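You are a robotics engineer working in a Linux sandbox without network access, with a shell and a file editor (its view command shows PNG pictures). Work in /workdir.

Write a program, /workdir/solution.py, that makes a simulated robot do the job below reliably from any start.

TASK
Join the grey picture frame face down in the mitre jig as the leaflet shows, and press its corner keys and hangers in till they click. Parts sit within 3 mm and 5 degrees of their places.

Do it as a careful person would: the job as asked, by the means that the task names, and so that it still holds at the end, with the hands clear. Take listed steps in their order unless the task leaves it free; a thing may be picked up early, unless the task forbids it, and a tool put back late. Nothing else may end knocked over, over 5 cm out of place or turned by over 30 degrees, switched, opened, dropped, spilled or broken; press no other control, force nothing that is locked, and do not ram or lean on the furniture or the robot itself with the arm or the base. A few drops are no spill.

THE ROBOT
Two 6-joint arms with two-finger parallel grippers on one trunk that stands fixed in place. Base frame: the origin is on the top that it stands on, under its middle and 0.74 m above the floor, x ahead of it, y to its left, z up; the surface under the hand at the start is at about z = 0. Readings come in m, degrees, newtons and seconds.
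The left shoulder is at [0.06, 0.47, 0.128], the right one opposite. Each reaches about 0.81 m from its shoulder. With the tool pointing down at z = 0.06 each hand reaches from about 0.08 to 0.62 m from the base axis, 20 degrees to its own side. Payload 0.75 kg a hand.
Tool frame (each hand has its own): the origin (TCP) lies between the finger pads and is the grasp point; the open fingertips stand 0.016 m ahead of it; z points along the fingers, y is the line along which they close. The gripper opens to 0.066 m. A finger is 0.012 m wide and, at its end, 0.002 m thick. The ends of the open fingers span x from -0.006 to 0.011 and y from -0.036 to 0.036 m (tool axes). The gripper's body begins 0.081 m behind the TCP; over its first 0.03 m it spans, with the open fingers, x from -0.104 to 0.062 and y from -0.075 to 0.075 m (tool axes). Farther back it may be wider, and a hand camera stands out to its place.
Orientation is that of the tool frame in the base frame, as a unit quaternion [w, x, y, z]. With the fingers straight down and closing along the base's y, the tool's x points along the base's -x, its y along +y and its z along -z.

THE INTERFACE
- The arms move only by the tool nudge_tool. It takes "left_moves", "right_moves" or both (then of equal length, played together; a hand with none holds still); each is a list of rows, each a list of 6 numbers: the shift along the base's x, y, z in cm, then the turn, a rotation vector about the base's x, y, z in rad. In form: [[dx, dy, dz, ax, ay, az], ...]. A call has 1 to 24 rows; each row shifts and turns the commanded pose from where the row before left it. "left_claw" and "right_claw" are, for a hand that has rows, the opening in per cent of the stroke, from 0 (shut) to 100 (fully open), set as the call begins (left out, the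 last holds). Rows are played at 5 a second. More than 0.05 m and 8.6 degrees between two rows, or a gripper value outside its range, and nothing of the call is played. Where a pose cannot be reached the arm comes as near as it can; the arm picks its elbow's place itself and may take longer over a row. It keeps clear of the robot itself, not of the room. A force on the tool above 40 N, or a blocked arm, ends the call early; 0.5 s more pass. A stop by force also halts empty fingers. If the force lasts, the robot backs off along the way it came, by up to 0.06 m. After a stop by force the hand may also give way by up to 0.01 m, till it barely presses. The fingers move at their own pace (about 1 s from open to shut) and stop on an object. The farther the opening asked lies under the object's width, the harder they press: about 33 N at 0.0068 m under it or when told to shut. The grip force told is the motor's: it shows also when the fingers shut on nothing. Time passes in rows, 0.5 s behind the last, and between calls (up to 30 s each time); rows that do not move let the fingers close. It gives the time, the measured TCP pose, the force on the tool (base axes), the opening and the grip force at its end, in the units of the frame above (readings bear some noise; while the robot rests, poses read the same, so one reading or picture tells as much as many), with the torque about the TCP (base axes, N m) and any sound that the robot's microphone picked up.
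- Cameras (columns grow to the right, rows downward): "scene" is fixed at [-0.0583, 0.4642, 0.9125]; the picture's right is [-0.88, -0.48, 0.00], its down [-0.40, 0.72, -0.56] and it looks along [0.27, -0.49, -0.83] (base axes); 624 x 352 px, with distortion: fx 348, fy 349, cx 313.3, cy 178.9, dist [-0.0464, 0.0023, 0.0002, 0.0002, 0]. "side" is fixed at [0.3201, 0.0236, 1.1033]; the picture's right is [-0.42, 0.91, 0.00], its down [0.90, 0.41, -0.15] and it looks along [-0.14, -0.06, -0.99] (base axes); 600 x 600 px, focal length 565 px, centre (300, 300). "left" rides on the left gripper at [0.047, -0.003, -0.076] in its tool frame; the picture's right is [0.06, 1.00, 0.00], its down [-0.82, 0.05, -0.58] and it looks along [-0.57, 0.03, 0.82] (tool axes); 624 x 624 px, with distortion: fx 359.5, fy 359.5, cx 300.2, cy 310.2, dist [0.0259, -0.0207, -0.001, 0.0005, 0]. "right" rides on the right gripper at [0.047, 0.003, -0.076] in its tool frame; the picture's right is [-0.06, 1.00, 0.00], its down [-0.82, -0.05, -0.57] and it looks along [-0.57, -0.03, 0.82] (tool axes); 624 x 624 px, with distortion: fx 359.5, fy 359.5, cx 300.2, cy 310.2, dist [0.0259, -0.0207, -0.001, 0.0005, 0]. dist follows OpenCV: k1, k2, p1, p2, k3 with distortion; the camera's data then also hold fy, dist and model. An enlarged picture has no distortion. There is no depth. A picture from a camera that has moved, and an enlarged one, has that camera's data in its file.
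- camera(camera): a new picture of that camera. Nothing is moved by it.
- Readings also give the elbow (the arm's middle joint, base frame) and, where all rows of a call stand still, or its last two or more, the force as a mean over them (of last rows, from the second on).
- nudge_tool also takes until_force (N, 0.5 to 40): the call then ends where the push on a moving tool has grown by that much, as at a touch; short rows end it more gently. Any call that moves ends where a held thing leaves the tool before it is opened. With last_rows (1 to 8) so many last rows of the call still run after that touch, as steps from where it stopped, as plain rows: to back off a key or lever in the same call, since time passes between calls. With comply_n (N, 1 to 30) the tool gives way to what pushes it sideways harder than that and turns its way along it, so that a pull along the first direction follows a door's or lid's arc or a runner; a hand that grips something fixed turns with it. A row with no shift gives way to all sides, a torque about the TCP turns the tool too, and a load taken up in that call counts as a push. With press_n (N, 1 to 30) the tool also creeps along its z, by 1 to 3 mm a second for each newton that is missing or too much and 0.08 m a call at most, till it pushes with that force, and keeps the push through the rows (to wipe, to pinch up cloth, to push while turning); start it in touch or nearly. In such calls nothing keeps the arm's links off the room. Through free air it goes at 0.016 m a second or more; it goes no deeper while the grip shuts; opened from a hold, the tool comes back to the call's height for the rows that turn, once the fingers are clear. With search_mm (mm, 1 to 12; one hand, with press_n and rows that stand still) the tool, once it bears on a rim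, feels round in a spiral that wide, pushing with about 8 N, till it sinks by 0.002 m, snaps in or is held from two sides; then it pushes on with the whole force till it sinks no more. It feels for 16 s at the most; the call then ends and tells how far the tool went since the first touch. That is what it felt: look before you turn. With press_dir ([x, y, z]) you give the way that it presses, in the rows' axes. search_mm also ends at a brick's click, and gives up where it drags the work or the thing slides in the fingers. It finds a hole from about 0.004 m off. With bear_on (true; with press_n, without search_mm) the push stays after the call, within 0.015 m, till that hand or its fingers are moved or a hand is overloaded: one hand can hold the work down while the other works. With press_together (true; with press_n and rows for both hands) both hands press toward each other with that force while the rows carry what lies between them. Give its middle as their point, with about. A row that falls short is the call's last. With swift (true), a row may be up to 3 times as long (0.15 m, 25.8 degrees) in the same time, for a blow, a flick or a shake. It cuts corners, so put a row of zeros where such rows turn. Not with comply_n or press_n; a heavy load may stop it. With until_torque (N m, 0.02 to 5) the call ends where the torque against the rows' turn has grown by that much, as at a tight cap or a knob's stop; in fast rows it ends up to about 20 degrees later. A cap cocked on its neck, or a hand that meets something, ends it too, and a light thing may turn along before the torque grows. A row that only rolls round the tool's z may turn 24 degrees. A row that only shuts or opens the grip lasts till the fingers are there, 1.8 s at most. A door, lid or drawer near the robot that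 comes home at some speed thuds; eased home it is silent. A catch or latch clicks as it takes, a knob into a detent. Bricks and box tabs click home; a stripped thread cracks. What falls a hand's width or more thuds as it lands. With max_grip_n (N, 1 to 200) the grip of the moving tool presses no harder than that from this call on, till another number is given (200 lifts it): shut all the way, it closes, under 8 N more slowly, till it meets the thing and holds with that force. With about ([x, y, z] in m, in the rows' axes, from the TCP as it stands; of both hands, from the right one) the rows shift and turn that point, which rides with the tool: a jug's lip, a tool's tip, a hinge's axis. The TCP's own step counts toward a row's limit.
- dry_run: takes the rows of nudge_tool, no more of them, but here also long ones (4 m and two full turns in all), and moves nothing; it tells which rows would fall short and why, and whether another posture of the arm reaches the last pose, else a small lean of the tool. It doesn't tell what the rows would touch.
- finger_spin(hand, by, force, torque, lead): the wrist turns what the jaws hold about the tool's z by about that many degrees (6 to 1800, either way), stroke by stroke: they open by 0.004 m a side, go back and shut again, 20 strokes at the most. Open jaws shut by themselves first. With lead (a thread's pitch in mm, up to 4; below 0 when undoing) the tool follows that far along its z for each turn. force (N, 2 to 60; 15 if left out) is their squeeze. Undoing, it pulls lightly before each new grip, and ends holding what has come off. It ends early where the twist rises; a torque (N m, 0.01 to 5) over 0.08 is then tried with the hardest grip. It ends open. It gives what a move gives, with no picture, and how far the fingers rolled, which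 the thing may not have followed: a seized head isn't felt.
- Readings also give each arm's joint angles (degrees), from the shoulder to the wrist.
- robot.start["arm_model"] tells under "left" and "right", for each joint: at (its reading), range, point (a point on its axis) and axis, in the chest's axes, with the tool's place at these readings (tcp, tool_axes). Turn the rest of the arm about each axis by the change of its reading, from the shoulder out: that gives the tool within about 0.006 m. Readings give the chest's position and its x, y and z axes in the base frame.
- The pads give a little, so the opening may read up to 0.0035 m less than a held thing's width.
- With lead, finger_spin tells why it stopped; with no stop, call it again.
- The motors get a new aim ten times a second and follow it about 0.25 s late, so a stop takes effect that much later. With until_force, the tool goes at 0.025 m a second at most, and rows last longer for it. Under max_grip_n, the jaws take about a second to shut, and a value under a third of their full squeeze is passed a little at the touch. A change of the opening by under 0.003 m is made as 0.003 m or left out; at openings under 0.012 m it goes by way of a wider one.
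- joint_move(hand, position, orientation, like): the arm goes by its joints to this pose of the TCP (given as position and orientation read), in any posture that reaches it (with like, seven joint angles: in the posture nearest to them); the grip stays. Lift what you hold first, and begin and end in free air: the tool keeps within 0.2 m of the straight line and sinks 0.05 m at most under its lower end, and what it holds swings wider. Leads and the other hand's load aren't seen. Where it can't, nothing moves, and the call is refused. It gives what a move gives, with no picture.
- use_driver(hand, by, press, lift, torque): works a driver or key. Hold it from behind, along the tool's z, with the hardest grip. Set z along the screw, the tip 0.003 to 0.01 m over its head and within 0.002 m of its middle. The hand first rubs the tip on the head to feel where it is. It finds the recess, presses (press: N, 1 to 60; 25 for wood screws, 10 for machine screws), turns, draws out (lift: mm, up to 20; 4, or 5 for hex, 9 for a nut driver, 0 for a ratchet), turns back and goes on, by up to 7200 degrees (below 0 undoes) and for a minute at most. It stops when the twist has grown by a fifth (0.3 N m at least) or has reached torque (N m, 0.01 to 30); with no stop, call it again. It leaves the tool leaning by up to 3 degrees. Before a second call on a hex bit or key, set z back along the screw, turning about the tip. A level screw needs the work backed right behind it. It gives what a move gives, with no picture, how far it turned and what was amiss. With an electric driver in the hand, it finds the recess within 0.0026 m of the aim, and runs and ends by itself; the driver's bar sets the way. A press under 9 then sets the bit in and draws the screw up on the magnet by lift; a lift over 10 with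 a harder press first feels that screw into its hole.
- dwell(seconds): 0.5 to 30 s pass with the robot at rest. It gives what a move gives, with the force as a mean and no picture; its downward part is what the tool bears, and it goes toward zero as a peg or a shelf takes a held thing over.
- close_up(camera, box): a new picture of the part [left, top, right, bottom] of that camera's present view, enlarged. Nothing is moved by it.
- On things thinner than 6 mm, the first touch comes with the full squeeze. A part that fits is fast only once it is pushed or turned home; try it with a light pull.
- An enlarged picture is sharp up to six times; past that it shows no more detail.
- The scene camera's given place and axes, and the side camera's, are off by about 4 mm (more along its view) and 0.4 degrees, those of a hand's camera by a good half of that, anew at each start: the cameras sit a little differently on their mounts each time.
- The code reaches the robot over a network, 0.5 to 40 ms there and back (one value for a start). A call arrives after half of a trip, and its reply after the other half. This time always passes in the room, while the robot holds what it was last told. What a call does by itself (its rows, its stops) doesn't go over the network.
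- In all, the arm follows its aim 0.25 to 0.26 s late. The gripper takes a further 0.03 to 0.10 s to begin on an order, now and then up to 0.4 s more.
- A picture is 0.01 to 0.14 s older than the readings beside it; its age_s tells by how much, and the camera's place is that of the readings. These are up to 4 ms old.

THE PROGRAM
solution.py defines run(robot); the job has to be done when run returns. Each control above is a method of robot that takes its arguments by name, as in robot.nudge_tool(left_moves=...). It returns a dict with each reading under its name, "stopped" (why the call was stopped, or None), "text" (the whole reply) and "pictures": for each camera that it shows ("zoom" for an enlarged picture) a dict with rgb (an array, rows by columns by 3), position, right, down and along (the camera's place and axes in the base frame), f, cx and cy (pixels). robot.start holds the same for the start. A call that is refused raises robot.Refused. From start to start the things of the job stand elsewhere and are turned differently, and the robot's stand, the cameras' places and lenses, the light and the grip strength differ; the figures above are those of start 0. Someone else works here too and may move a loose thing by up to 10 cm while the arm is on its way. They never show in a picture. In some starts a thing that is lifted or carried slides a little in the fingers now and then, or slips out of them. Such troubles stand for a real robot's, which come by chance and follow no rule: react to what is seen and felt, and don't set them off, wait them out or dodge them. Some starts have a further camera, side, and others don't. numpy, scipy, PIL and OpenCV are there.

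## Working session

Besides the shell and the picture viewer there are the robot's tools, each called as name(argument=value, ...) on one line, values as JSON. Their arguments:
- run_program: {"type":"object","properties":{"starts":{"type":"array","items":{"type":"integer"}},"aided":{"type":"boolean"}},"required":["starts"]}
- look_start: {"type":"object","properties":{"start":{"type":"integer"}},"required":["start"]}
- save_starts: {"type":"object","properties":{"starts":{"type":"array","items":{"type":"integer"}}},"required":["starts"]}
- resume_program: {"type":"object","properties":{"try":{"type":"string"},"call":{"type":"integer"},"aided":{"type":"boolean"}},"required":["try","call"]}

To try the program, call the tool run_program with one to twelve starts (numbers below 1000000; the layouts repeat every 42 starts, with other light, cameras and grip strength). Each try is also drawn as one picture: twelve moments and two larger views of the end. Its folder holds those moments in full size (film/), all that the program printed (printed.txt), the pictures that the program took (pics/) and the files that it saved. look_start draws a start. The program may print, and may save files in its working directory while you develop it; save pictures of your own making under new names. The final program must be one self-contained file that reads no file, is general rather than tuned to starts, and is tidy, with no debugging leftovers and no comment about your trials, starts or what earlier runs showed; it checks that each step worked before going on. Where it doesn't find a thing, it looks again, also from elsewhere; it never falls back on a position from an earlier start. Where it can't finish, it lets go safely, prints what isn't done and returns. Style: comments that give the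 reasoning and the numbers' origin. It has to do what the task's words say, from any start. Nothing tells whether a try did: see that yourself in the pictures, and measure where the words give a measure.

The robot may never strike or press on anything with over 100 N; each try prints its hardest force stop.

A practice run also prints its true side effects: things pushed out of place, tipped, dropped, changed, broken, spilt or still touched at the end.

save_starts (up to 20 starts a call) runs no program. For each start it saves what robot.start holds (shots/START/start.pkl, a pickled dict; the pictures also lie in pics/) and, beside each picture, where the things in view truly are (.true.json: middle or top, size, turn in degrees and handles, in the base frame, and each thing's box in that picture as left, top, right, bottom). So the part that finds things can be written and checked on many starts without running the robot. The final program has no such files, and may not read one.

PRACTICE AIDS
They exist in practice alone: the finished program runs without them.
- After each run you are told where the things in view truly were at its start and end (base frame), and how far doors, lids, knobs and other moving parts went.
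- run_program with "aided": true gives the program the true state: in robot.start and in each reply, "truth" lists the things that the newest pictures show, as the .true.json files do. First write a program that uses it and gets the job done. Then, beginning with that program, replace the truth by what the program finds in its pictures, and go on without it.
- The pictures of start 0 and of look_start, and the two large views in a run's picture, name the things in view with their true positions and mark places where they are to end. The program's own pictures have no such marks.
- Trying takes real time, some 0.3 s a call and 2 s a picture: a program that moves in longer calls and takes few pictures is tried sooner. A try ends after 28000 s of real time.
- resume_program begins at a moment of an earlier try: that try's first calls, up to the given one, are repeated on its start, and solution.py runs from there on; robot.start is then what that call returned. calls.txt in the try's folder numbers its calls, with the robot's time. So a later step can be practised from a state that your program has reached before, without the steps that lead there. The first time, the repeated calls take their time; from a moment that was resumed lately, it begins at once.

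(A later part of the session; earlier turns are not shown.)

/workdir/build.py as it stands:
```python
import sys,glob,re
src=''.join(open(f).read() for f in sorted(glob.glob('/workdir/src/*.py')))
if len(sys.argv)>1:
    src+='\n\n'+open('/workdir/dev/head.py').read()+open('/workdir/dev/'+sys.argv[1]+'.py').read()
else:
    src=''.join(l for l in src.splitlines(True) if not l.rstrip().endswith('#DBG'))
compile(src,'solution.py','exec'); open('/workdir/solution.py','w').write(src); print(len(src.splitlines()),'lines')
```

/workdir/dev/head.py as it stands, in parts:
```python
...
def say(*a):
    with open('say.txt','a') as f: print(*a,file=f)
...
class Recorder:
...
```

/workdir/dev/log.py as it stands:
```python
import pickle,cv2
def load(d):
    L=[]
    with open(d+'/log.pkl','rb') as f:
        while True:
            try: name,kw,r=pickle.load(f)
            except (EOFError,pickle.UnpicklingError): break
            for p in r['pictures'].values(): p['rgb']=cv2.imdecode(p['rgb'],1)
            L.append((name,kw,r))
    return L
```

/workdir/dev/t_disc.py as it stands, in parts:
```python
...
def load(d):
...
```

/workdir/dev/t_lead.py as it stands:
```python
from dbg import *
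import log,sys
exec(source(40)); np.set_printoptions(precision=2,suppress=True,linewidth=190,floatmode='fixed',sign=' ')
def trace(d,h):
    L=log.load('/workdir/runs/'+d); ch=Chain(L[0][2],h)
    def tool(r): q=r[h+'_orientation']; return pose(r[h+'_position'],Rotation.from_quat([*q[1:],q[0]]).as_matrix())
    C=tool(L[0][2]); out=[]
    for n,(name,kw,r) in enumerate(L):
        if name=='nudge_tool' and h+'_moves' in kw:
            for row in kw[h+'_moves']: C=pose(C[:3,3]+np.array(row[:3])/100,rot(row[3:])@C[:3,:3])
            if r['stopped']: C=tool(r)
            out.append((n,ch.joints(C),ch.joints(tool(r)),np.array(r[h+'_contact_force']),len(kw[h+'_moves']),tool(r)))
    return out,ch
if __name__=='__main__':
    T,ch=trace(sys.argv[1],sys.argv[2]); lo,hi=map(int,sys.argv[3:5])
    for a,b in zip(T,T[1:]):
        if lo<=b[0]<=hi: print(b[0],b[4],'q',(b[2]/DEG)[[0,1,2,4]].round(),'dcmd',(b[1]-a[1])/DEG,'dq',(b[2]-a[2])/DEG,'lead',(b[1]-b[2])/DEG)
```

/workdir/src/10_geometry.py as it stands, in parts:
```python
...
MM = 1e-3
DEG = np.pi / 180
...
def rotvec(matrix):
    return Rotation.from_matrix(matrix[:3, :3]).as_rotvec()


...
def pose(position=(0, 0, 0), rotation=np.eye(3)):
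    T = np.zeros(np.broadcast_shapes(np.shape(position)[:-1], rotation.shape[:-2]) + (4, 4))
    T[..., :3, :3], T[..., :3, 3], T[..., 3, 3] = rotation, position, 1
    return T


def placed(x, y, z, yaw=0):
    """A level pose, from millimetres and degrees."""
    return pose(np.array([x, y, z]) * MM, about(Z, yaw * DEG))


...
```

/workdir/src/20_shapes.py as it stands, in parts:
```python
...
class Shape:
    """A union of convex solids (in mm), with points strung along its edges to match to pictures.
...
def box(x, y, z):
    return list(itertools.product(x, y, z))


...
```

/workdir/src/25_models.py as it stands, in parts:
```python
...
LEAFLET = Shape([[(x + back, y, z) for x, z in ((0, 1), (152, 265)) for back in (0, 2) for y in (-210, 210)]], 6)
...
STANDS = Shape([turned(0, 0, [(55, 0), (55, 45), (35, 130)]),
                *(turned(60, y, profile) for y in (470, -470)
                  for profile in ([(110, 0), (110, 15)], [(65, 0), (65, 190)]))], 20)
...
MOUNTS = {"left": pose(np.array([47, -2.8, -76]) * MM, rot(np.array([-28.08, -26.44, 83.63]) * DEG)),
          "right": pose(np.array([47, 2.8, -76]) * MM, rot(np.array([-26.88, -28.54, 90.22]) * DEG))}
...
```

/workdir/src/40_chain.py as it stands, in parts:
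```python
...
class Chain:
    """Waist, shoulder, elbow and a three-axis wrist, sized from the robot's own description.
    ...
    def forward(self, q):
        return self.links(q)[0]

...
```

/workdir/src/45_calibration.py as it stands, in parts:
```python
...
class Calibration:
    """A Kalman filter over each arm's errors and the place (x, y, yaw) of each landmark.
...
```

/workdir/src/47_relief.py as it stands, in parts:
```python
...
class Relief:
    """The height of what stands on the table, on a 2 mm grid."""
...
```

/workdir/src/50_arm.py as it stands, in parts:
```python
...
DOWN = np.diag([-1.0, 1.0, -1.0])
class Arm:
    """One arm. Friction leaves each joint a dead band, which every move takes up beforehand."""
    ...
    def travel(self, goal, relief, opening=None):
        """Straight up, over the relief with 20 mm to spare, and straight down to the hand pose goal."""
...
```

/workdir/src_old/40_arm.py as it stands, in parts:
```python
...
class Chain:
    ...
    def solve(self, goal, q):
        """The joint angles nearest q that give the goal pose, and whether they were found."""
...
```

```bash
cd /workdir/dev && cat e_noise.py; ls ../runs/011_start0 ../runs/010_start0; python t_lead.py 013_start0 left 68 80
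```

```text
np.set_printoptions(precision=2,suppress=True,linewidth=190)
def run(robot):
    robot=Recorder(robot)
    cal=Calibration({s:Chain(robot.start,s) for s in MOUNTS}); arms={s:Arm(robot,s,cal) for s in MOUNTS}
    blind=Relief([(STANDS,np.eye(4)),(Shape([box((0,700),(-800,800),(0,50))],500),np.eye(4)),*[(LEAFLET,placed(420,y,0)) for y in(-200,0,200)]])
    def park(a): a.travel(pose((0.27,0.5*np.sign(a.chain.shoulder[1]),0.2),DOWN),blind)
    park(arms['left']); a=arms['right']
    a.travel(pose((0.29,-0.05,0.08),DOWN),blind,0.02)
    def n(rows,tag,**kw):
        q=a.q; T=a.hand(); r=robot.nudge_tool(right_moves=rows,**kw); a.read(r)
        say(tag,'dq',(a.q-q)/DEG,'dp',(a.hand()-T)[:3,3]/MM,'z %.1f'%(a.hand()[2,3]/MM),'F',a.force,r['time_s'],r['stopped'] or '',[ (k,r[k]) for k in r if not k.startswith(('left_','right_','chest')) and k not in('text','stopped','time_s','pictures','truth')][1:]); return r
    Z0=[0.]*6
    for k in range(6): n([Z0]*2,'zero')
    for k in range(6): n([[0,0.001*(-1)**k,0,0,0,0]],'tiny')
    for k in range(14): n([[0,0.04,0,0,0,0]],'y.4')
    for k in range(8): n([[0,0.01,0,0,0,0]]*4,'y.1x4')
    for k in range(8): n([[0,0.04,0,0,0,0],Z0,Z0,Z0],'y.4+hold')
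    a.slack[:]=0
    a.settle(np.eye(4),pose((0.29,-0.05,0.03),DOWN),np.array([2,2,2,2,2,2.]))
    for k in range(14): n([[0,0,-0.2,0,0,0]]*2+[Z0]*2,'down4')
    for k in range(7): n([[0,0,0.4,0,0,0]]*2+[Z0]*2,'up8')
    for k in range(2): n([[0,0,-0.6,0,0,0]]*2+[Z0]*2,'down12')
    r=n([Z0]*10,'press10',press_n=10); say(r['text'][-300:])
    r=n([Z0]*10,'press25',press_n=25); say(r['text'][-300:])
    r=n([Z0]*2,'zero');r=n([Z0]*2,'zero')
    for k in range(6): n([[0,0,0.4,0,0,0]]*2+[Z0]*2,'up8')
../runs/010_start0:
calls.txt
film
film.png
log.pkl
pics
printed.txt
say.txt
solution.py

../runs/011_start0:
calls.txt
film
film.png
log.pkl
pics
printed.txt
say.txt
solution.py
69 4 q [-57.00  47.00  49.00  75.00] dcmd [-0.53  1.69 -1.53 -0.01 -0.03  0.36] dq [-0.23  1.66 -1.43  0.01  0.24  0.18] lead [ 0.34  0.19  0.25 -1.99 -1.73  1.40]
70 4 q [-57.00  48.00  48.00  75.00] dcmd [ 0.00  0.01 -0.08 -0.02 -0.67  0.11] dq [-0.03  0.33 -0.80 -0.10 -0.14  0.21] lead [ 0.37 -0.13  0.98 -1.91 -2.27  1.30]
71 4 q [-58.00  48.00  49.00  75.00] dcmd [-0.00 -0.04  0.32  0.49  0.89 -0.60] dq [-0.08  0.14  0.84  0.58  0.20 -0.56] lead [ 0.45 -0.30  0.46 -2.00 -1.58  1.25]
72 4 q [-57.00  48.00  47.00  76.00] dcmd [ 0.33  0.04 -1.24 -0.55  0.43  0.52] dq [ 0.08 -0.01 -1.54 -0.56  0.94  0.15] lead [ 0.70 -0.25  0.76 -1.98 -2.09  1.62]
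73 4 q [-57.00  48.00  48.00  75.00] dcmd [ 0.08 -0.01  0.97 -0.01 -0.55  0.30] dq [ 0.01 -0.04  0.80 -0.05 -0.73  0.50] lead [ 0.77 -0.22  0.93 -1.94 -1.91  1.42]
75 4 q [-57.00  48.00  49.00  74.00] dcmd [-0.00 -0.01  1.56 -0.25 -2.09  0.07] dq [ 0.01  0.06  0.95  0.04 -1.23 -0.05] lead [ 0.75 -0.30  1.54 -2.24 -2.77  1.54]
76 4 q [-57.00  48.00  49.00  73.00] dcmd [-0.00  0.00  0.22 -0.20 -0.59  0.02] dq [ 0.10  0.07 -0.10 -0.48 -0.56  0.06] lead [ 0.65 -0.37  1.86 -1.95 -2.80  1.51]
77 4 q [-57.00  48.00  50.00  73.00] dcmd [-0.37 -0.02  0.17  0.60  0.65 -0.39] dq [-0.16  0.00  1.05  0.55 -0.23 -0.38] lead [ 0.44 -0.39  0.98 -1.90 -1.93  1.50]
78 4 q [-57.00  48.00  50.00  73.00] dcmd [-0.02  0.02 -0.96 -0.02  0.37  0.42] dq [-0.01 -0.10 -0.48 -0.08  0.34  0.37] lead [ 0.42 -0.27  0.49 -1.84 -1.89  1.54]
79 4 q [-57.00  48.00  51.00  71.00] dcmd [-0.01 -0.00  2.29 -0.05 -2.53  0.32] dq [ 0.06  0.09  1.67 -0.03 -2.06  0.73] lead [ 0.36 -0.37  1.10 -1.86 -2.36  1.13]
80 4 q [-57.00  48.00  51.00  71.00] dcmd [-0.07 -0.01 -1.08  0.04  0.64 -0.72] dq [-0.03 -0.03 -0.02  0.18 -0.05 -0.40] lead [ 0.32 -0.35  0.04 -2.00 -1.66  0.81]
```

```bash
cd /workdir/dev && cut -c1-150 ../runs/011_start0/say.txt | head -75
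```

```text
zero dq [ 0.01  0.05 -0.12  0.    0.07  0.01] dp [0.1 0.3 0.2] z 73.8 F [ -6.2 -13.5  -0.2] 9.4  []
zero dq [-0.   -0.   -0.    0.06 -0.1  -0.01] dp [-0.    0.43 -0.  ] z 73.8 F [ -5.3 -11.8   0. ] 10.3  []
zero dq [ 0.    0.04 -0.07  0.    0.03  0.  ] dp [ 0.1  0.2 -0. ] z 73.8 F [ -5.1 -12.1   0. ] 11.2  []
zero dq [ 0.01  0.03 -0.07  0.    0.04  0.01] dp [0.  0.2 0.1] z 73.9 F [ -5.1 -10.2   0. ] 12.1  []
zero dq [-0.02 -0.01  0.    0.06 -0.09 -0.03] dp [0.1  0.33 0.1 ] z 74.0 F [-5.2 -8.8 -0.6] 13.1  []
zero dq [ 0.    0.04 -0.07  0.    0.03  0.  ] dp [0.1 0.2 0. ] z 74.0 F [-4.3 -7.8  0.2] 14.0  []
tiny dq [ 0.01  0.01 -0.04  0.    0.03  0.01] dp [-0.   0.1  0.1] z 74.1 F [-4.5 -9.   0.3] 14.7  []
tiny dq [ 0.01  0.02 -0.03  0.    0.01  0.01] dp [ 0.   0.1 -0. ] z 74.1 F [-3.7 -7.5  0. ] 15.4  []
tiny dq [ 0.01  0.02 -0.03  0.    0.01  0.01] dp [-0.   0.1  0. ] z 74.1 F [-5.1 -7.2 -0.1] 16.1  []
tiny dq [ 0.02 -0.02  0.02 -0.    0.   -0.09] dp [-0.2  -0.01  0.1 ] z 74.2 F [-3.6 -7.8  0.8] 16.9  []
tiny dq [ 0.01  0.02 -0.03  0.    0.01  0.01] dp [-0.   0.1  0. ] z 74.2 F [-3.5 -6.5  1.5] 17.6  []
tiny dq [ 0.05 -0.02  0.03 -0.1  -0.07  0.07] dp [ 0.03  0.1  -0.01] z 74.2 F [-3.3 -5.9  0.7] 18.3  []
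y.4 dq [-0.02 -0.07  0.11  0.06 -0.15 -0.04] dp [-0.    0.03 -0.  ] z 74.2 F [-3.  -7.1  0.8] 19.0  []
y.4 dq [-0.02  0.1  -0.19  0.    0.09 -0.02] dp [0.4 0.4 0.1] z 74.3 F [ -8.1 -14.9  -2.1] 19.8  []
y.4 dq [ 0.    0.04 -0.08  0.    0.05  0.  ] dp [0.1 0.2 0.1] z 74.4 F [ -7.3 -14.6  -3. ] 20.5  []
y.4 dq [ 0.03  0.12 -0.4   0.    0.28  0.03] dp [0.2 0.9 1. ] z 75.4 F [ -8.2 -15.6  -3.2] 21.2  []
y.4 dq [-0.01  0.02  0.12 -0.   -0.14  0.11] dp [-0.   -0.09 -0.8 ] z 74.6 F [ -7.5 -15.5  -2.1] 21.9  []
y.4 dq [-0.03  0.23 -0.47  0.06  0.15 -0.04] dp [0.8  1.43 0.5 ] z 75.1 F [ -8.5 -15.8  -3.2] 22.6  []
y.4 dq [-0.    0.02 -0.06  0.    0.03 -0.01] dp [0.1 0.1 0.1] z 75.2 F [ -7.7 -15.2  -2.8] 23.4  []
y.4 dq [ 0.01  0.   -0.06  0.    0.06  0.  ] dp [0.  0.1 0.3] z 75.5 F [ -7.7 -15.6  -3.2] 24.1  []
y.4 dq [ 0.    0.04 -0.09  0.    0.05  0.  ] dp [0.1 0.2 0.1] z 75.6 F [ -8.  -14.9  -3. ] 24.8  []
y.4 dq [-0.    0.04 -0.01 -0.   -0.03 -0.  ] dp [ 0.1  0.1 -0.3] z 75.3 F [ -7.7 -14.3  -2.3] 25.5  []
y.4 dq [ 0.   -0.01 -0.02  0.    0.03 -0.  ] dp [0.  0.  0.2] z 75.5 F [ -7.9 -15.3  -4.1] 26.2  []
y.4 dq [-0.02  0.21 -0.41  0.    0.2  -0.02] dp [0.7 0.9 0.3] z 75.8 F [ -8.3 -16.1  -3.5] 27.0  []
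y.4 dq [ 0.01  0.03 -0.07  0.    0.04  0.01] dp [0.  0.2 0.1] z 75.9 F [ -7.  -15.2  -3.2] 27.7  []
y.4 dq [ 0.04  0.07 -0.15  0.    0.09  0.04] dp [-0.1  0.5  0.2] z 76.1 F [ -7.2 -15.1  -2.5] 28.4  []
y.1x4 dq [ 0.03  0.04 -0.08  0.    0.05  0.03] dp [-0.1  0.3  0.1] z 76.2 F [ -6.2 -12.2  -2.2] 29.7  []
y.1x4 dq [ 0.05  0.34 -0.32 -0.06  0.07  0.06] dp [ 0.3   0.97 -1.3 ] z 74.9 F [ -5.1 -11.2  -1.3] 31.1  []
y.1x4 dq [ 0.02  0.02 -0.05  0.    0.03  0.02] dp [-0.1  0.2  0.1] z 75.0 F [-4.3 -9.5 -0.8] 32.4  []
y.1x4 dq [ 0.01  0.04 -0.06  0.    0.02  0.01] dp [-0.   0.2 -0. ] z 75.0 F [-4.6 -7.8 -1.4] 33.7  []
y.1x4 dq [ 0.01  0.01 -0.04  0.    0.03  0.01] dp [0.  0.1 0.1] z 75.1 F [-3.7 -6.9 -1.1] 35.0  []
y.1x4 dq [-0.01  0.04 -0.24  0.06  0.1  -0.03] dp [0.3  0.73 0.9 ] z 76.0 F [ -6.5 -13.9  -1.9] 36.4  []
y.1x4 dq [ 0.03  0.04 -0.07  0.    0.03  0.03] dp [-0.1  0.3 -0. ] z 76.0 F [ -8.1 -16.3  -3.4] 37.7  []
y.1x4 dq [ 0.    0.14 -0.23  0.    0.09  0.  ] dp [0.3 0.6 0. ] z 76.0 F [ -8.5 -15.7  -3.8] 39.0  []
y.4+hold dq [ 0.02  0.04 -0.11  0.    0.07  0.02] dp [0.  0.3 0.2] z 76.2 F [ -7.1 -15.1  -1.7] 40.3  []
y.4+hold dq [ 0.01  0.11 -0.18  0.    0.07  0.01] dp [ 0.2  0.5 -0. ] z 76.2 F [ -6.8 -12.7  -1.6] 41.6  []
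y.4+hold dq [ 0.02  0.1  -0.18  0.    0.08  0.02] dp [0.1 0.5 0.1] z 76.3 F [ -7.9 -15.1  -3. ] 43.0  []
y.4+hold dq [ 0.02  0.02 -0.06  0.    0.03  0.02] dp [-0.1  0.2  0.1] z 76.4 F [ -5.3 -10.2  -0.9] 44.3  []
y.4+hold dq [ 0.02  0.06 -0.08  0.    0.02  0.02] dp [ 0.   0.3 -0.1] z 76.3 F [ -5.9 -12.5  -0.6] 45.6  []
y.4+hold dq [ 0.14  0.21 -0.19 -0.05  0.09  0.27] dp [-0.7   0.87 -0.8 ] z 75.5 F [ -7.2 -14.8  -2.5] 46.9  []
y.4+hold dq [-0.02  0.12 -0.18 -0.    0.06 -0.13] dp [ 0.4   0.39 -0.1 ] z 75.4 F [ -8.5 -15.2  -2.5] 48.2  []
y.4+hold dq [-0.01 -0.04  0.05  0.06 -0.11 -0.02] dp [-0.    0.23  0.1 ] z 75.5 F [-4.6 -8.3 -0.7] 49.6  []
      settle 0 [  1.31 -10.75  45.6   -0.69   0.46   0.11] [0. 0. 0. 0. 0. 0.]
      settle 1 [-3.93  0.61  2.   -0.34  0.23  0.  ] [-0.67 -0.04  0.75  0.56 -0.41 -0.75]
      settle 2 [-0.21  1.61 -1.61  0.34  0.34  0.  ] [-0.66 -0.02  0.37  0.7  -0.19 -0.81]
down4 dq [-0.04  0.05  0.31  0.01 -0.61 -0.04] dp [ 0.43  0.26 -1.91] z 26.5 F [1.2 4.  4.6] 53.5  []
down4 dq [-0.    0.12  0.61 -0.   -0.73  0.  ] dp [-0.5 -0.9 -3.9] z 22.6 F [1.2 3.8 4.5] 54.9  []
down4 dq [-0.06  0.47  0.07 -0.06 -0.45 -0.03] dp [ 0.8  -0.03 -4.3 ] z 18.3 F [0.2 1.9 4.5] 56.2  []
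down4 dq [-0.01  0.55  0.02 -0.   -0.58 -0.  ] dp [ 0.5  0.8 -4.7] z 13.6 F [0.7 1.7 6.9] 57.5  []
down4 dq [-0.01 -0.03  0.05  0.06 -0.12 -0.04] dp [-0.    0.23  0.  ] z 13.6 F [ 0.   1.2 12.7] 58.8  []
down4 dq [-0.05 -0.1   0.18  0.12 -0.28 -0.1 ] dp [0.1  0.16 0.  ] z 13.6 F [ 1.9  4.1 18.2] 60.1  []
down4 dq [ 0.   -0.15  0.24  0.01 -0.35 -0.  ] dp [0.03 0.16 0.1 ] z 13.7 F [-0.1  0.4 23.4] 61.5  []
down4 dq [ 0.01 -0.07  0.13 -0.05 -0.21  0.04] dp [ 0.13  0.13 -0.01] z 13.7 F [-1.2 -1.5 25.5] 62.8  []
down4 dq [ 0.03 -0.06  0.11 -0.05 -0.21  0.05] dp [ 0.03  0.23 -0.  ] z 13.7 F [-2.  -3.9 31.6] 64.1  []
down4 dq [-0.12 -0.13  0.22  0.3  -0.33 -0.25] dp [0.07 0.2  0.11] z 13.8 F [-3.9 -5.2 36.8] 65.4  []
down4 dq [-0.   -0.23  0.38  0.02 -0.41 -0.13] dp [-0.17 -0.24  0.1 ] z 13.9 F [-3.4 -6.3 -0.9] 66.6 stopped in row 4 (right hand): the force on the t
down4 dq [ 0.06  0.03 -0.07 -0.1  -0.28  0.22] dp [0.56 1.27 0.09] z 14.0 F [3.  3.1 6.7] 67.9  [('stops so far', '1, the hardest at 46 N')]
down4 dq [-0.01 -0.05  0.1   0.01 -0.3  -0.01] dp [ 0.33  0.56 -0.  ] z 14.0 F [1.9 4.1 9.6] 69.2  [('stops so far', '1, the hardest at 46 N')]
down4 dq [-0.01 -0.03  0.06  0.08 -0.39 -0.05] dp [ 0.43  1.1  -0.  ] z 14.0 F [ 2.5  4.3 15.1] 70.5  [('stops so far', '1, the hardest at 46 N')]
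up8 dq [-0.01 -0.06  0.09  0.   -0.03 -0.12] dp [-0.1  -0.31  0.1 ] z 14.1 F [0.5 1.3 3.7] 71.8  [('stops so far', '1, the hardest at 46 N')]
up8 dq [ 0.01 -0.   -0.07 -0.12  1.2   0.07] dp [-1.73 -3.69  0.21] z 14.3 F [-3.2 -5.5 -3.2] 73.2  [('stops so far', '1, the hardest at 46 N')]
up8 dq [ 0.05 -0.03 -0.6   0.02  1.29  0.04] dp [-1.   -0.86  3.01] z 17.3 F [-3.7 -5.7 -5.5] 74.5  [('stops so far', '1, the hardest at 46 N')]
up8 dq [-0.    0.05 -0.81 -0.03  1.27  0.01] dp [ 0.04 -0.13  3.41] z 20.7 F [-1.2 -2.5 -6.9] 75.8  [('stops so far', '1, the hardest at 46 N')]
up8 dq [-0.03 -0.53 -0.75  0.05  1.43 -0.05] dp [ 0.07 -0.13  8.01] z 28.7 F [-0.7 -1.3 -8.2] 77.1  [('stops so far', '1, the hardest at 46 N')]
up8 dq [ 0.03 -0.62 -0.47 -0.    1.09  0.03] dp [-0.4 -0.2  7.4] z 36.1 F [-1.1 -1.5 -7.7] 78.5  [('stops so far', '1, the hardest at 46 N')]
up8 dq [-0.02 -0.49 -1.   -0.    1.5  -0.01] dp [0.5 0.6 9. ] z 45.1 F [-1.7 -0.5 -7.2] 79.8  [('stops so far', '1, the hardest at 46 N')]
down12 dq [ 0.   -0.08  0.54  0.01 -1.64 -0.  ] dp [ 1.56  2.89 -1.92] z 43.2 F [ 7.  11.5  1. ] 81.1  [('stops so far', '1, the hardest at 46 N')]
down12 dq [-0.01 -0.03  1.14 -0.01 -2.03 -0.01] dp [ 0.73  1.02 -5.21] z 38.0 F [2.6 6.6 2.9] 82.4  [('stops so far', '1, the hardest at 46 N')]
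press10 dq [-0.03  1.89  1.78 -0.07 -4.49  0.11] dp [  1.93   2.5  -24.01] z 13.9 F [ 0.3  1.2 16.7] 85.0  [('stops so far', '1, the hardest at 46 N')
_joint angles: [60.7, 30.1, 0.0, 85.2, 0.1, 61.4, 60.6]
right_elbow: [0.159, -0.2939, 0.358]
right joints allow a turn about the tool's z of: [110.0, -230.0]
chest position: [0.0, 0.0, 0.1281]
chest axes: [[1.0, 0.0, 0.0001], [0.0, 1.0, 0.0], [-0.0001, 0.0, 1.0]]
stops so far: 1, the hardest at 46 N
```

```bash
cd /workdir/dev && cat > t_aim.py <<'E'
from t_lead import *
def series(d,h):
    L=log.load('/workdir/runs/'+d); T,ch=trace(d,h); out=[]
    def jac(q):
        A=ch.forward(q); return np.array([np.r_[(B-A)[:3,3],rotvec(B[:3,:3]@A[:3,:3].T)] for B in ch.forward(q+1e-5*np.eye(6))]).T/1e-5
    for t in T:
        r=L[t[0]][2]; J=jac(t[2]); F=np.array(r.get(h+'_mean force',r[h+'_contact_force'])); Jp=J[:3]
        tau=np.linalg.solve(Jp[:,:3],Jp@Jp.T@F)
        out.append((t[0],t[1],t[2],-tau,F,np.array(r[h+'_ft_torque']),J))
    return out,ch
if __name__=='__main__':
    S,ch=series(*sys.argv[1:3]); lo,hi=map(int,sys.argv[3:5])
    for s in S:
        if lo<=s[0]<=hi: print(s[0],'lead',(s[1]-s[2])/DEG,'tau',s[3],'M',s[6][3:].T[3:]@s[5])
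E
python t_aim.py 013_start0 left 33 100
```

```text
33 lead [ 0.56  0.25  0.67 -2.14 -1.54  2.17] tau [-0.16  2.68  4.14] M [-0.00  0.44 -0.02]
34 lead [ 0.46  0.16  0.65 -2.00 -1.93  1.87] tau [  0.41  -0.83 -10.30] M [ 0.01 -0.41  0.05]
35 lead [ 0.61 -0.04  1.28 -2.11 -2.31  1.69] tau [-0.60  2.34  4.46] M [-0.11  0.43 -0.06]
36 lead [ 0.72  0.14  0.92 -2.10 -1.82  1.68] tau [ 0.14  2.36  3.77] M [ 0.08  0.36  0.02]
38 lead [ 0.60  0.07  0.47 -2.15 -1.67  1.76] tau [-0.38  2.52  5.80] M [ 0.04  0.38 -0.03]
39 lead [ 0.38  0.07 -0.69 -1.79 -1.03  1.29] tau [-0.03 -1.90 -6.40] M [-0.02 -0.38  0.00]
40 lead [ 0.48 -0.02  0.05 -1.93 -1.61  1.73] tau [-0.17 -1.99 -8.59] M [-0.05 -0.40  0.03]
41 lead [ 0.46 -0.03  0.50 -1.82 -1.64  1.53] tau [-0.40  1.65  4.98] M [-0.07  0.45 -0.03]
42 lead [ 0.53  0.02  0.72 -2.42 -1.83  2.18] tau [-0.85  2.73  6.81] M [-0.07  0.27 -0.04]
43 lead [ 0.53  0.09  0.17 -2.30 -1.28  2.27] tau [-0.52  3.97 10.44] M [ 0.09  0.52 -0.06]
44 lead [ 0.51  0.83  0.50 -2.39 -1.99  2.33] tau [-0.91  7.59  9.48] M [ 0.17  0.61 -0.09]
45 lead [ 0.52  1.01  1.62 -2.66 -3.39  2.57] tau [-0.81  9.31  7.70] M [ 0.23  0.61 -0.04]
46 lead [ 0.50  1.85  1.06 -2.59 -3.03  2.65] tau [-1.19 12.19  7.98] M [ 0.07  0.84  0.02]
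47 lead [ 0.52  0.77  0.43 -2.47 -1.59  2.53] tau [ 0.04  1.11 -8.16] M [ 0.00 -0.51 -0.03]
49 lead [ 0.54 -2.50  1.05 -2.31 -2.13  1.76] tau [-0.33 -4.98 -3.75] M [-0.05 -0.40  0.00]
50 lead [ 0.62 -2.44  0.97 -2.25 -2.04  1.80] tau [-0.23 -4.57 -2.81] M [-0.09 -0.28  0.00]
51 lead [ 0.62  0.29  0.61 -1.93 -1.87  1.47] tau [  0.80  -1.10 -10.44] M [-0.04 -0.42 -0.01]
53 lead [ 0.40  0.44  0.04 -2.00 -1.85  1.65] tau [-0.08  0.26 -8.08] M [-0.07  0.41 -0.02]
54 lead [ 0.44  0.17  0.43 -1.97 -2.18  1.68] tau [ 0.32  0.03 -8.61] M [ 0.10  0.32  0.03]
55 lead [ 0.42  0.14  0.53 -1.78 -1.81  1.68] tau [ 0.27 -0.55 -9.00] M [-0.06 -0.42  0.00]
57 lead [ 0.42  0.59  0.46 -1.90 -1.55  1.67] tau [-0.29  2.78  3.34] M [ 0.06  0.38 -0.02]
58 lead [ 0.30  0.75  0.18 -1.98 -1.43  1.39] tau [-0.79  6.26 10.21] M [ 0.27  0.51  0.03]
59 lead [ 0.24  0.55 -0.17 -2.18 -1.30  1.05] tau [-0.64 -0.29 -6.30] M [ 0.16  0.21  0.13]
60 lead [ 0.17  1.11  0.12 -2.55 -2.81  0.94] tau [-1.47  6.26 -2.55] M [ 0.12  0.41  0.14]
61 lead [ 0.05  1.68 -0.01 -2.83 -3.57  1.03] tau [-2.48 10.55  1.80] M [ 0.36  0.89  0.25]
62 lead [-0.03  1.90  0.12 -2.88 -3.54  1.26] tau [-2.44 10.82 -3.87] M [ 0.11  1.01  0.22]
63 lead [ 0.29  0.65  0.34 -2.34 -1.60  1.40] tau [-1.45  4.02  0.15] M [-0.14 -0.19  0.06]
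65 lead [ 0.66 -2.49  0.55 -1.96 -1.64  1.55] tau [-0.14 -4.59 -3.14] M [ 0.07 -0.44  0.03]
66 lead [ 0.64 -2.80  1.34 -1.76 -2.24  1.19] tau [ 0.28 -4.48 -3.70] M [ 0.01 -0.43 -0.00]
67 lead [ 0.64  0.16  0.35 -1.97 -1.46  1.22] tau [  0.64  -0.82 -10.26] M [-0.08 -0.43 -0.04]
69 lead [ 0.34  0.19  0.25 -1.99 -1.73  1.40] tau [  0.21  -0.21 -10.12] M [ 0.07  0.17 -0.02]
70 lead [ 0.37 -0.13  0.98 -1.91 -2.27  1.30] tau [  0.25  -0.79 -11.82] M [ 0.10 -0.32 -0.01]
71 lead [ 0.45 -0.30  0.46 -2.00 -1.58  1.25] tau [-0.23  0.65  1.49] M [-0.07 -0.40 -0.01]
72 lead [ 0.70 -0.25  0.76 -1.98 -2.09  1.62] tau [  1.05  -1.14 -10.97] M [ 0.07  0.02 -0.02]
73 lead [ 0.77 -0.22  0.93 -1.94 -1.91  1.42] tau [ 0.52 -0.27 -3.64] M [ 0.11 -0.14  0.03]
75 lead [ 0.75 -0.30  1.54 -2.24 -2.77  1.54] tau [-0.02  1.54  1.73] M [ 0.03  0.45  0.04]
76 lead [ 0.65 -0.37  1.86 -1.95 -2.80  1.51] tau [-0.23  2.10  4.18] M [-0.06  0.39 -0.00]
77 lead [ 0.44 -0.39  0.98 -1.90 -1.93  1.50] tau [-0.99  1.39  5.90] M [-0.13  0.13 -0.03]
78 lead [ 0.42 -0.27  0.49 -1.84 -1.89  1.54] tau [ 0.35 -1.33 -9.07] M [ 0.09 -0.06  0.02]
79 lead [ 0.36 -0.37  1.10 -1.86 -2.36  1.13] tau [-0.92  2.71  7.24] M [-0.10  0.25  0.08]
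80 lead [ 0.32 -0.35  0.04 -2.00 -1.66  0.81] tau [-0.66 -1.56 -8.45] M [-0.04 -0.00  0.06]
81 lead [ 0.32  0.23  0.92 -2.37 -2.42  0.81] tau [-1.22  6.87 11.18] M [ 0.33  0.65  0.24]
82 lead [ 0.33  0.79  0.98 -2.55 -2.62  0.88] tau [-1.26  8.82 11.03] M [ 0.33  0.64  0.23]
83 lead [ 0.32  1.05  1.57 -2.67 -3.39  1.42] tau [-1.26 10.72 10.01] M [ 0.32  0.71  0.16]
85 lead [ 0.39 -2.33  1.12 -1.93 -2.36  1.17] tau [-0.11 -4.45 -4.12] M [ 0.06 -0.45  0.06]
86 lead [ 0.41 -2.58  0.95 -1.76 -2.02  1.00] tau [-0.18 -4.75 -3.27] M [-0.03 -0.41  0.03]
87 lead [ 0.42 -0.13  1.58 -1.64 -2.54  1.32] tau [  0.06  -0.73 -12.26] M [-0.08 -0.43 -0.03]
89 lead [ 0.48 -0.18  0.73 -1.87 -2.03  1.54] tau [-0.67  1.46  6.48] M [-0.05  0.41 -0.06]
90 lead [ 0.53 -0.11  1.01 -1.88 -2.13  1.16] tau [  0.61  -0.87 -12.88] M [ 0.09 -0.42  0.03]
91 lead [ 0.71 -0.34  1.95 -2.00 -2.44  0.98] tau [ 0.46  0.74 -3.59] M [ 0.08 -0.37 -0.00]
92 lead [ 0.73 -0.25  0.74 -2.00 -2.28  1.19] tau [ 0.43 -0.64 -9.62] M [ 0.07  0.26  0.05]
94 lead [ 0.35 -0.33  0.60 -1.63 -1.77  1.29] tau [-0.57  2.09  7.04] M [-0.14  0.30 -0.03]
95 lead [ 0.38 -0.26  0.82 -1.87 -2.16  0.94] tau [ 0.00 -1.11 -9.05] M [ 0.03  0.11  0.01]
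96 lead [ 0.40 -0.43  1.03 -1.81 -2.20  0.86] tau [-0.02  0.45 -1.03] M [ 0.12 -0.04  0.05]
97 lead [ 0.39 -0.35  0.81 -1.67 -1.85  0.79] tau [ -0.03  -1.51 -11.21] M [-0.07 -0.39  0.03]
98 lead [ 0.34 -0.45  1.09 -1.93 -2.17  0.98] tau [-0.69  2.27  7.39] M [-0.07  0.32  0.00]
99 lead [ 0.33 -0.45  0.39 -1.97 -1.98  0.75] tau [-0.78 -0.51 -2.56] M [ 0.13  0.29  0.10]
100 lead [ 0.35  0.00  1.39 -2.07 -2.93  0.53] tau [-1.09  6.58 11.73] M [ 0.35  0.67  0.16]
```

```bash
cd /workdir && cat > dev/e_noise2.py <<'E'
np.set_printoptions(precision=2,suppress=True,linewidth=190)
def run(robot):
    robot=Recorder(robot)
    cal=Calibration({s:Chain(robot.start,s) for s in MOUNTS}); arms={s:Arm(robot,s,cal) for s in MOUNTS}
    blind=Relief([(STANDS,np.eye(4)),(Shape([box((0,700),(-800,800),(0,50))],500),np.eye(4)),*[(LEAFLET,placed(420,y,0)) for y in(-200,0,200)]])
    def park(a): a.travel(pose((0.27,0.5*np.sign(a.chain.shoulder[1]),0.2),DOWN),blind)
    park(arms['left']); a=arms['right']
    a.travel(pose((0.2,0.02,0.09),DOWN),blind,0.02)
    Z0=[0.]*6
    def n(rows): robot.nudge_tool(right_moves=rows)
    for rep in range(2):
        say('rep',robot.n)
        n([[0,1.0,0,0,0,0],Z0,Z0])
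        for k in range(80): n([[0,0.02,0,0,0,0],Z0])
        n([[0,-2.6,0,0,0,0],Z0,Z0])
    say('big',robot.n)
    for rep in range(2):
        n([[0,1.0,0,0,0,0],Z0,Z0])
        for k in range(16): n([[0,0.1,0,0,0,0],Z0])
        n([[0,-2.6,0,0,0,0],Z0,Z0])
    say('down',robot.n)
    n([[0,2.6,0,0,0,0],Z0,Z0]); n([[0,0,-2.0,0,0,0],Z0,Z0])
    for k in range(80): n([[0,0,-0.02,0,0,0],Z0])
    n([[0,0,5.0,0,0,0],Z0,Z0])
E
python build.py e_noise2
```

```text
1591 lines
```

run_program(starts=[0], aided=true)

```text
start 0: the program ran to its end; ended at 272 s after 285 calls; force stops 0; side effects: none; picture: runs/014_start0/film.png
truly, at the start (base frame, m): plain long moulding middle [0.298, 0.246, 0.016], turned -4.0 degrees; plain short moulding middle [0.306, 0.365, 0.016], turned -4.0 degrees; drilled long moulding middle [0.302, 0.306, 0.016], turned -4.0 degrees; drilled short moulding middle [0.293, 0.186, 0.016], turned -4.0 degrees; corner key middle [0.242, -0.395, 0.015], turned 167.0 degrees; corner key middle [0.445, -0.232, 0.009], turned -101.0 degrees; corner key middle [0.3, -0.234, 0.017], turned 79.0 degrees; corner key middle [0.407, -0.399, 0.012], turned 143.0 degrees; bridge hanger middle [0.109, -0.221, 0.005], turned -110.0 degrees; bridge hanger middle [0.324, -0.394, 0.011], turned 27.0 degrees; mitre jig middle [0.29, -0.03, 0.014], turned -90.0 degrees; lantern plinth middle [0.577, -0.508, 0.012], turned -77.0 degrees; fittings board middle [0.31, -0.31, 0.009], turned -90.0 degrees; joining leaflet middle [0.585, -0.044, 0.133], turned -90.0 degrees; moulding board middle [0.3, 0.276, 0.003], turned -94.0 degrees
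truly, at the end (base frame, m): plain long moulding middle [0.298, 0.246, 0.016], turned -4.0 degrees; plain short moulding middle [0.306, 0.365, 0.016], turned -4.0 degrees; drilled long moulding middle [0.302, 0.306, 0.016], turned -4.0 degrees; drilled short moulding middle [0.293, 0.186, 0.016], turned -4.0 degrees; corner key middle [0.242, -0.395, 0.015], turned 167.0 degrees; corner key middle [0.445, -0.232, 0.009], turned -101.0 degrees; corner key middle [0.3, -0.234, 0.017], turned 79.0 degrees; corner key middle [0.407, -0.399, 0.012], turned 143.0 degrees; bridge hanger middle [0.109, -0.221, 0.005], turned -110.0 degrees; bridge hanger middle [0.324, -0.394, 0.011], turned 27.0 degrees; mitre jig middle [0.29, -0.03, 0.014], turned -90.0 degrees; moulding board middle [0.3, 0.276, 0.003], turned -94.0 degrees; fittings board middle [0.31, -0.31, 0.009], turned -90.0 degrees; joining leaflet middle [0.585, -0.044, 0.133], turned -90.0 degrees
```

```bash
cd /workdir/dev && cat > plot.py <<'E'
import numpy as np,cv2
COL=[(255,0,0),(0,0,255),(0,150,0),(200,0,200),(0,160,200),(0,0,0)]
def panel(series,title,w=1400,h=220):
    im=np.full((h,w,3),255,'u1'); xs=np.concatenate([s[0] for s in series]); ys=np.concatenate([s[1] for s in series])
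    x0,x1,y0,y1=xs.min(),xs.max(),ys.min(),ys.max()+1e-9
    for k,(x,y) in enumerate(series):
        p=np.c_[60+(np.array(x)-x0)/(x1-x0)*(w-70),h-12-(np.array(y)-y0)/(y1-y0)*(h-34)].astype(np.int32)
        cv2.polylines(im,[p],False,COL[k%6],1,cv2.LINE_AA)
        for u in p: cv2.circle(im,tuple(map(int,u)),2,COL[k%6],-1)
    cv2.putText(im,'%s  x %.2f..%.2f'%(title,x0,x1),(70,14),0,0.5,(0,0,0)); cv2.putText(im,'%.2f'%y1,(0,28),0,0.45,(0,0,0)); cv2.putText(im,'%.2f'%y0,(0,h-8),0,0.45,(0,0,0)); im[-1]=0
    return im
def save(panels,f='m.png'): cv2.imwrite(f,np.vstack(panels))
E
cat ../runs/014_start0/say.txt; python - <<'E'
from t_lead import *
from plot import *
T,ch=trace('014_start0','right'); N=np.array([t[0] for t in T]); C=np.array([t[1] for t in T])/DEG; Q=np.array([t[2] for t in T])/DEG; F=np.array([t[3] for t in T])
y=np.array([ch.forward(t[1])[1,3] for t in T])/MM
print(N[:5],Q[5],ch.crank/DEG,ch.upper,ch.fore,ch.hand)
i0=2
segs=[slice(i0+1,i0+81),slice(i0+83,i0+163),slice(i0+165,i0+181),slice(i0+183,i0+199)]
P=[panel([(y[s],(C-Q)[s,j]) for s in segs],'lead joint %d'%j,h=170) for j in (0,1,2,4)]
P.append(panel([(y[s],Q[s,2]) for s in segs],'elbow',h=250)); P.append(panel([(y[s],F[s,1]) for s in segs],'Fy',h=150))
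save(P)
E
```

```text
rep 2
rep 84
big 166
down 202
[ 2  3  4  5  6] [74.45 36.38 60.59 -0.91 83.73 74.78] 11.21544658337744 0.30589470410584096 0.3000158995786723 0.19971692467089516
```

View /workdir/dev/m.png

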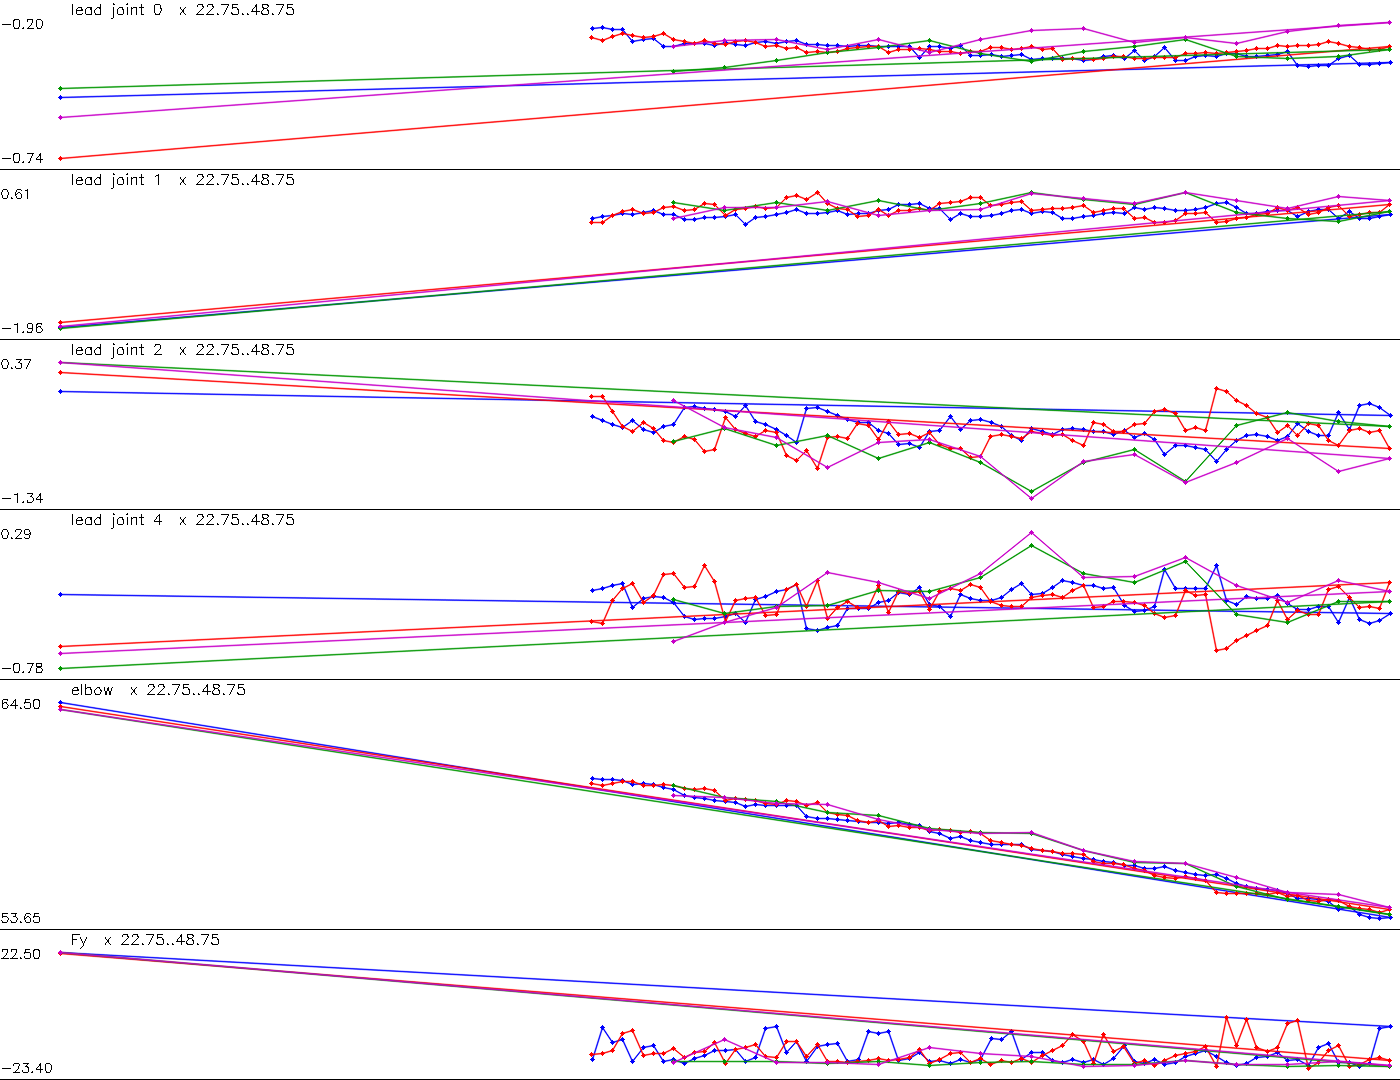

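```bash
cd /workdir/dev && python - <<'E'
from t_lead import *
from plot import *
T,ch=trace('014_start0','right'); N=np.array([t[0] for t in T]); C=np.array([t[1] for t in T])/DEG; Q=np.array([t[2] for t in T])/DEG; F=np.array([t[3] for t in T])
PC=np.array([ch.forward(t[1])[:3,3] for t in T])/MM; PM=np.array([t[5][:3,3] for t in T])/MM; y=PC[:,1]
i0=1
segs=[slice(i0+1,i0+81),slice(i0+83,i0+163),slice(i0+165,i0+181),slice(i0+183,i0+199)]
P=[panel([(y[s],(C-Q)[s,j]) for s in segs],'lead joint %d'%j,h=200) for j in (1,2)]
P+=[panel([(y[s],(PC-PM)[s,j]) for s in segs],'lead xyz %d'%j,h=200) for j in (0,1,2)]
P.append(panel([(y[s],F[s,1]) for s in segs],'Fy',h=150))
save(P)
L=log.load('/workdir/runs/014_start0')
for n in list(range(168,184))+list(range(186,202)): r=L[n][2]; print(n,r['time_s'],r['right_position'],r['right_joint angles'],r['right_contact_force'])
E
```

```text
168 163.3 [0.2011, 0.0304, 0.0989] [74.6, 36.1, 0.0, 60.9, -1.0, 83.8, 75.0] [-5.4, -20.9, -4.5]
169 164.2 [0.2015, 0.0317, 0.0994] [74.6, 36.4, 0.0, 60.3, -1.0, 84.1, 75.0] [-6.0, -20.8, -3.2]
170 165.1 [0.2018, 0.0328, 0.0988] [74.6, 36.8, 0.0, 59.8, -1.0, 84.3, 75.0] [-6.9, -20.8, -3.9]
171 166.1 [0.2019, 0.0332, 0.0991] [74.6, 36.9, 0.0, 59.6, -1.0, 84.4, 75.0] [-4.6, -20.9, -4.3]
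172 167.0 [0.2023, 0.0346, 0.0985] [74.6, 37.3, 0.0, 59.0, -1.0, 84.6, 75.0] [-5.7, -21.8, -5.0]
173 168.0 [0.2023, 0.0349, 0.0986] [74.7, 37.3, 0.0, 58.9, -1.0, 84.7, 75.0] [-4.9, -20.7, -3.1]
174 168.9 [0.2027, 0.0365, 0.0979] [74.7, 37.7, 0.0, 58.2, -1.0, 84.9, 75.0] [-5.1, -22.6, -4.4]
175 169.8 [0.2021, 0.0371, 0.0979] [74.7, 37.9, 0.0, 58.0, -1.0, 85.0, 75.0] [-5.8, -21.1, -4.5]
176 170.8 [0.2016, 0.0378, 0.098] [74.8, 38.0, 0.0, 57.7, -1.0, 85.1, 75.0] [-4.2, -20.7, -3.7]
177 171.7 [0.2021, 0.0393, 0.0986] [74.8, 38.3, 0.0, 57.1, -1.0, 85.4, 75.0] [-4.9, -22.0, -4.2]
178 172.6 [0.2024, 0.0406, 0.0986] [74.8, 38.7, 0.0, 56.3, -1.0, 85.8, 75.0] [-5.0, -21.9, -4.6]
179 173.5 [0.2024, 0.0407, 0.0987] [74.8, 38.8, 0.0, 56.3, -1.0, 85.8, 75.0] [-4.9, -20.3, -3.3]
180 174.5 [0.2022, 0.0429, 0.0987] [74.9, 39.4, 0.0, 55.2, -1.0, 86.3, 75.1] [-5.4, -22.0, -6.1]
181 175.4 [0.2022, 0.0443, 0.0986] [74.9, 39.6, 0.0, 54.7, -1.0, 86.5, 75.1] [-5.2, -22.7, -4.5]
182 176.3 [0.2023, 0.0454, 0.0975] [74.9, 40.0, 0.0, 54.3, -1.0, 86.6, 75.1] [-4.7, -22.6, -4.0]
183 177.2 [0.2024, 0.0462, 0.0988] [74.9, 40.1, 0.0, 53.8, -1.0, 86.9, 75.1] [-6.1, -22.7, -4.8]
186 180.4 [0.2028, 0.0306, 0.0997] [74.5, 36.3, 0.0, 60.5, -1.0, 84.1, 74.7] [-5.3, -21.2, -3.8]
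187 181.3 [0.2027, 0.0322, 0.0994] [74.5, 36.7, 0.0, 59.8, -1.0, 84.3, 74.8] [-4.8, -21.3, -4.4]
188 182.2 [0.2027, 0.0324, 0.0994] [74.5, 36.7, 0.0, 59.8, -1.0, 84.3, 74.8] [-2.3, -12.3, -1.1]
189 183.2 [0.2027, 0.0333, 0.0988] [74.6, 37.0, 0.0, 59.4, -1.0, 84.5, 74.8] [-4.7, -21.4, -3.7]
190 184.1 [0.2022, 0.0339, 0.0978] [74.6, 37.1, 0.0, 59.3, -1.0, 84.5, 74.9] [-5.7, -21.1, -3.6]
191 185.0 [0.2028, 0.0357, 0.0972] [74.6, 37.6, 0.0, 58.6, -1.0, 84.6, 74.9] [-5.1, -22.1, -4.6]
192 185.9 [0.2023, 0.0366, 0.0982] [74.7, 37.7, 0.0, 58.3, -1.0, 84.9, 74.9] [-3.0, -15.3, -2.2]
193 186.8 [0.2027, 0.0373, 0.0973] [74.7, 38.0, 0.0, 57.8, -1.0, 85.0, 74.9] [-4.2, -17.8, -3.2]
194 187.8 [0.2027, 0.0375, 0.0974] [74.7, 38.0, 0.0, 57.8, -1.0, 85.0, 74.9] [-4.2, -18.8, -2.4]
195 188.7 [0.2029, 0.039, 0.0989] [74.7, 38.4, 0.0, 56.9, -1.0, 85.5, 74.9] [-5.1, -22.7, -4.5]
196 189.6 [0.2025, 0.0405, 0.0984] [74.8, 38.7, 0.0, 56.4, -1.0, 85.7, 75.0] [-6.0, -22.3, -3.5]
197 190.5 [0.2025, 0.0407, 0.0985] [74.8, 38.7, 0.0, 56.3, -1.0, 85.8, 75.0] [-4.1, -20.5, -3.4]
198 191.5 [0.2024, 0.0419, 0.0985] [74.8, 39.1, 0.0, 55.6, -1.0, 86.1, 75.0] [-5.2, -22.1, -4.9]
199 192.4 [0.203, 0.0434, 0.0985] [74.8, 39.5, 0.0, 55.0, -1.0, 86.4, 75.0] [-5.5, -22.1, -5.4]
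200 193.3 [0.203, 0.0435, 0.0986] [74.8, 39.5, 0.0, 54.9, -1.0, 86.4, 75.0] [-5.0, -20.7, -4.0]
201 194.2 [0.2032, 0.0448, 0.0987] [74.9, 39.9, 0.0, 54.3, -1.0, 86.7, 75.0] [-6.0, -22.6, -5.0]
```

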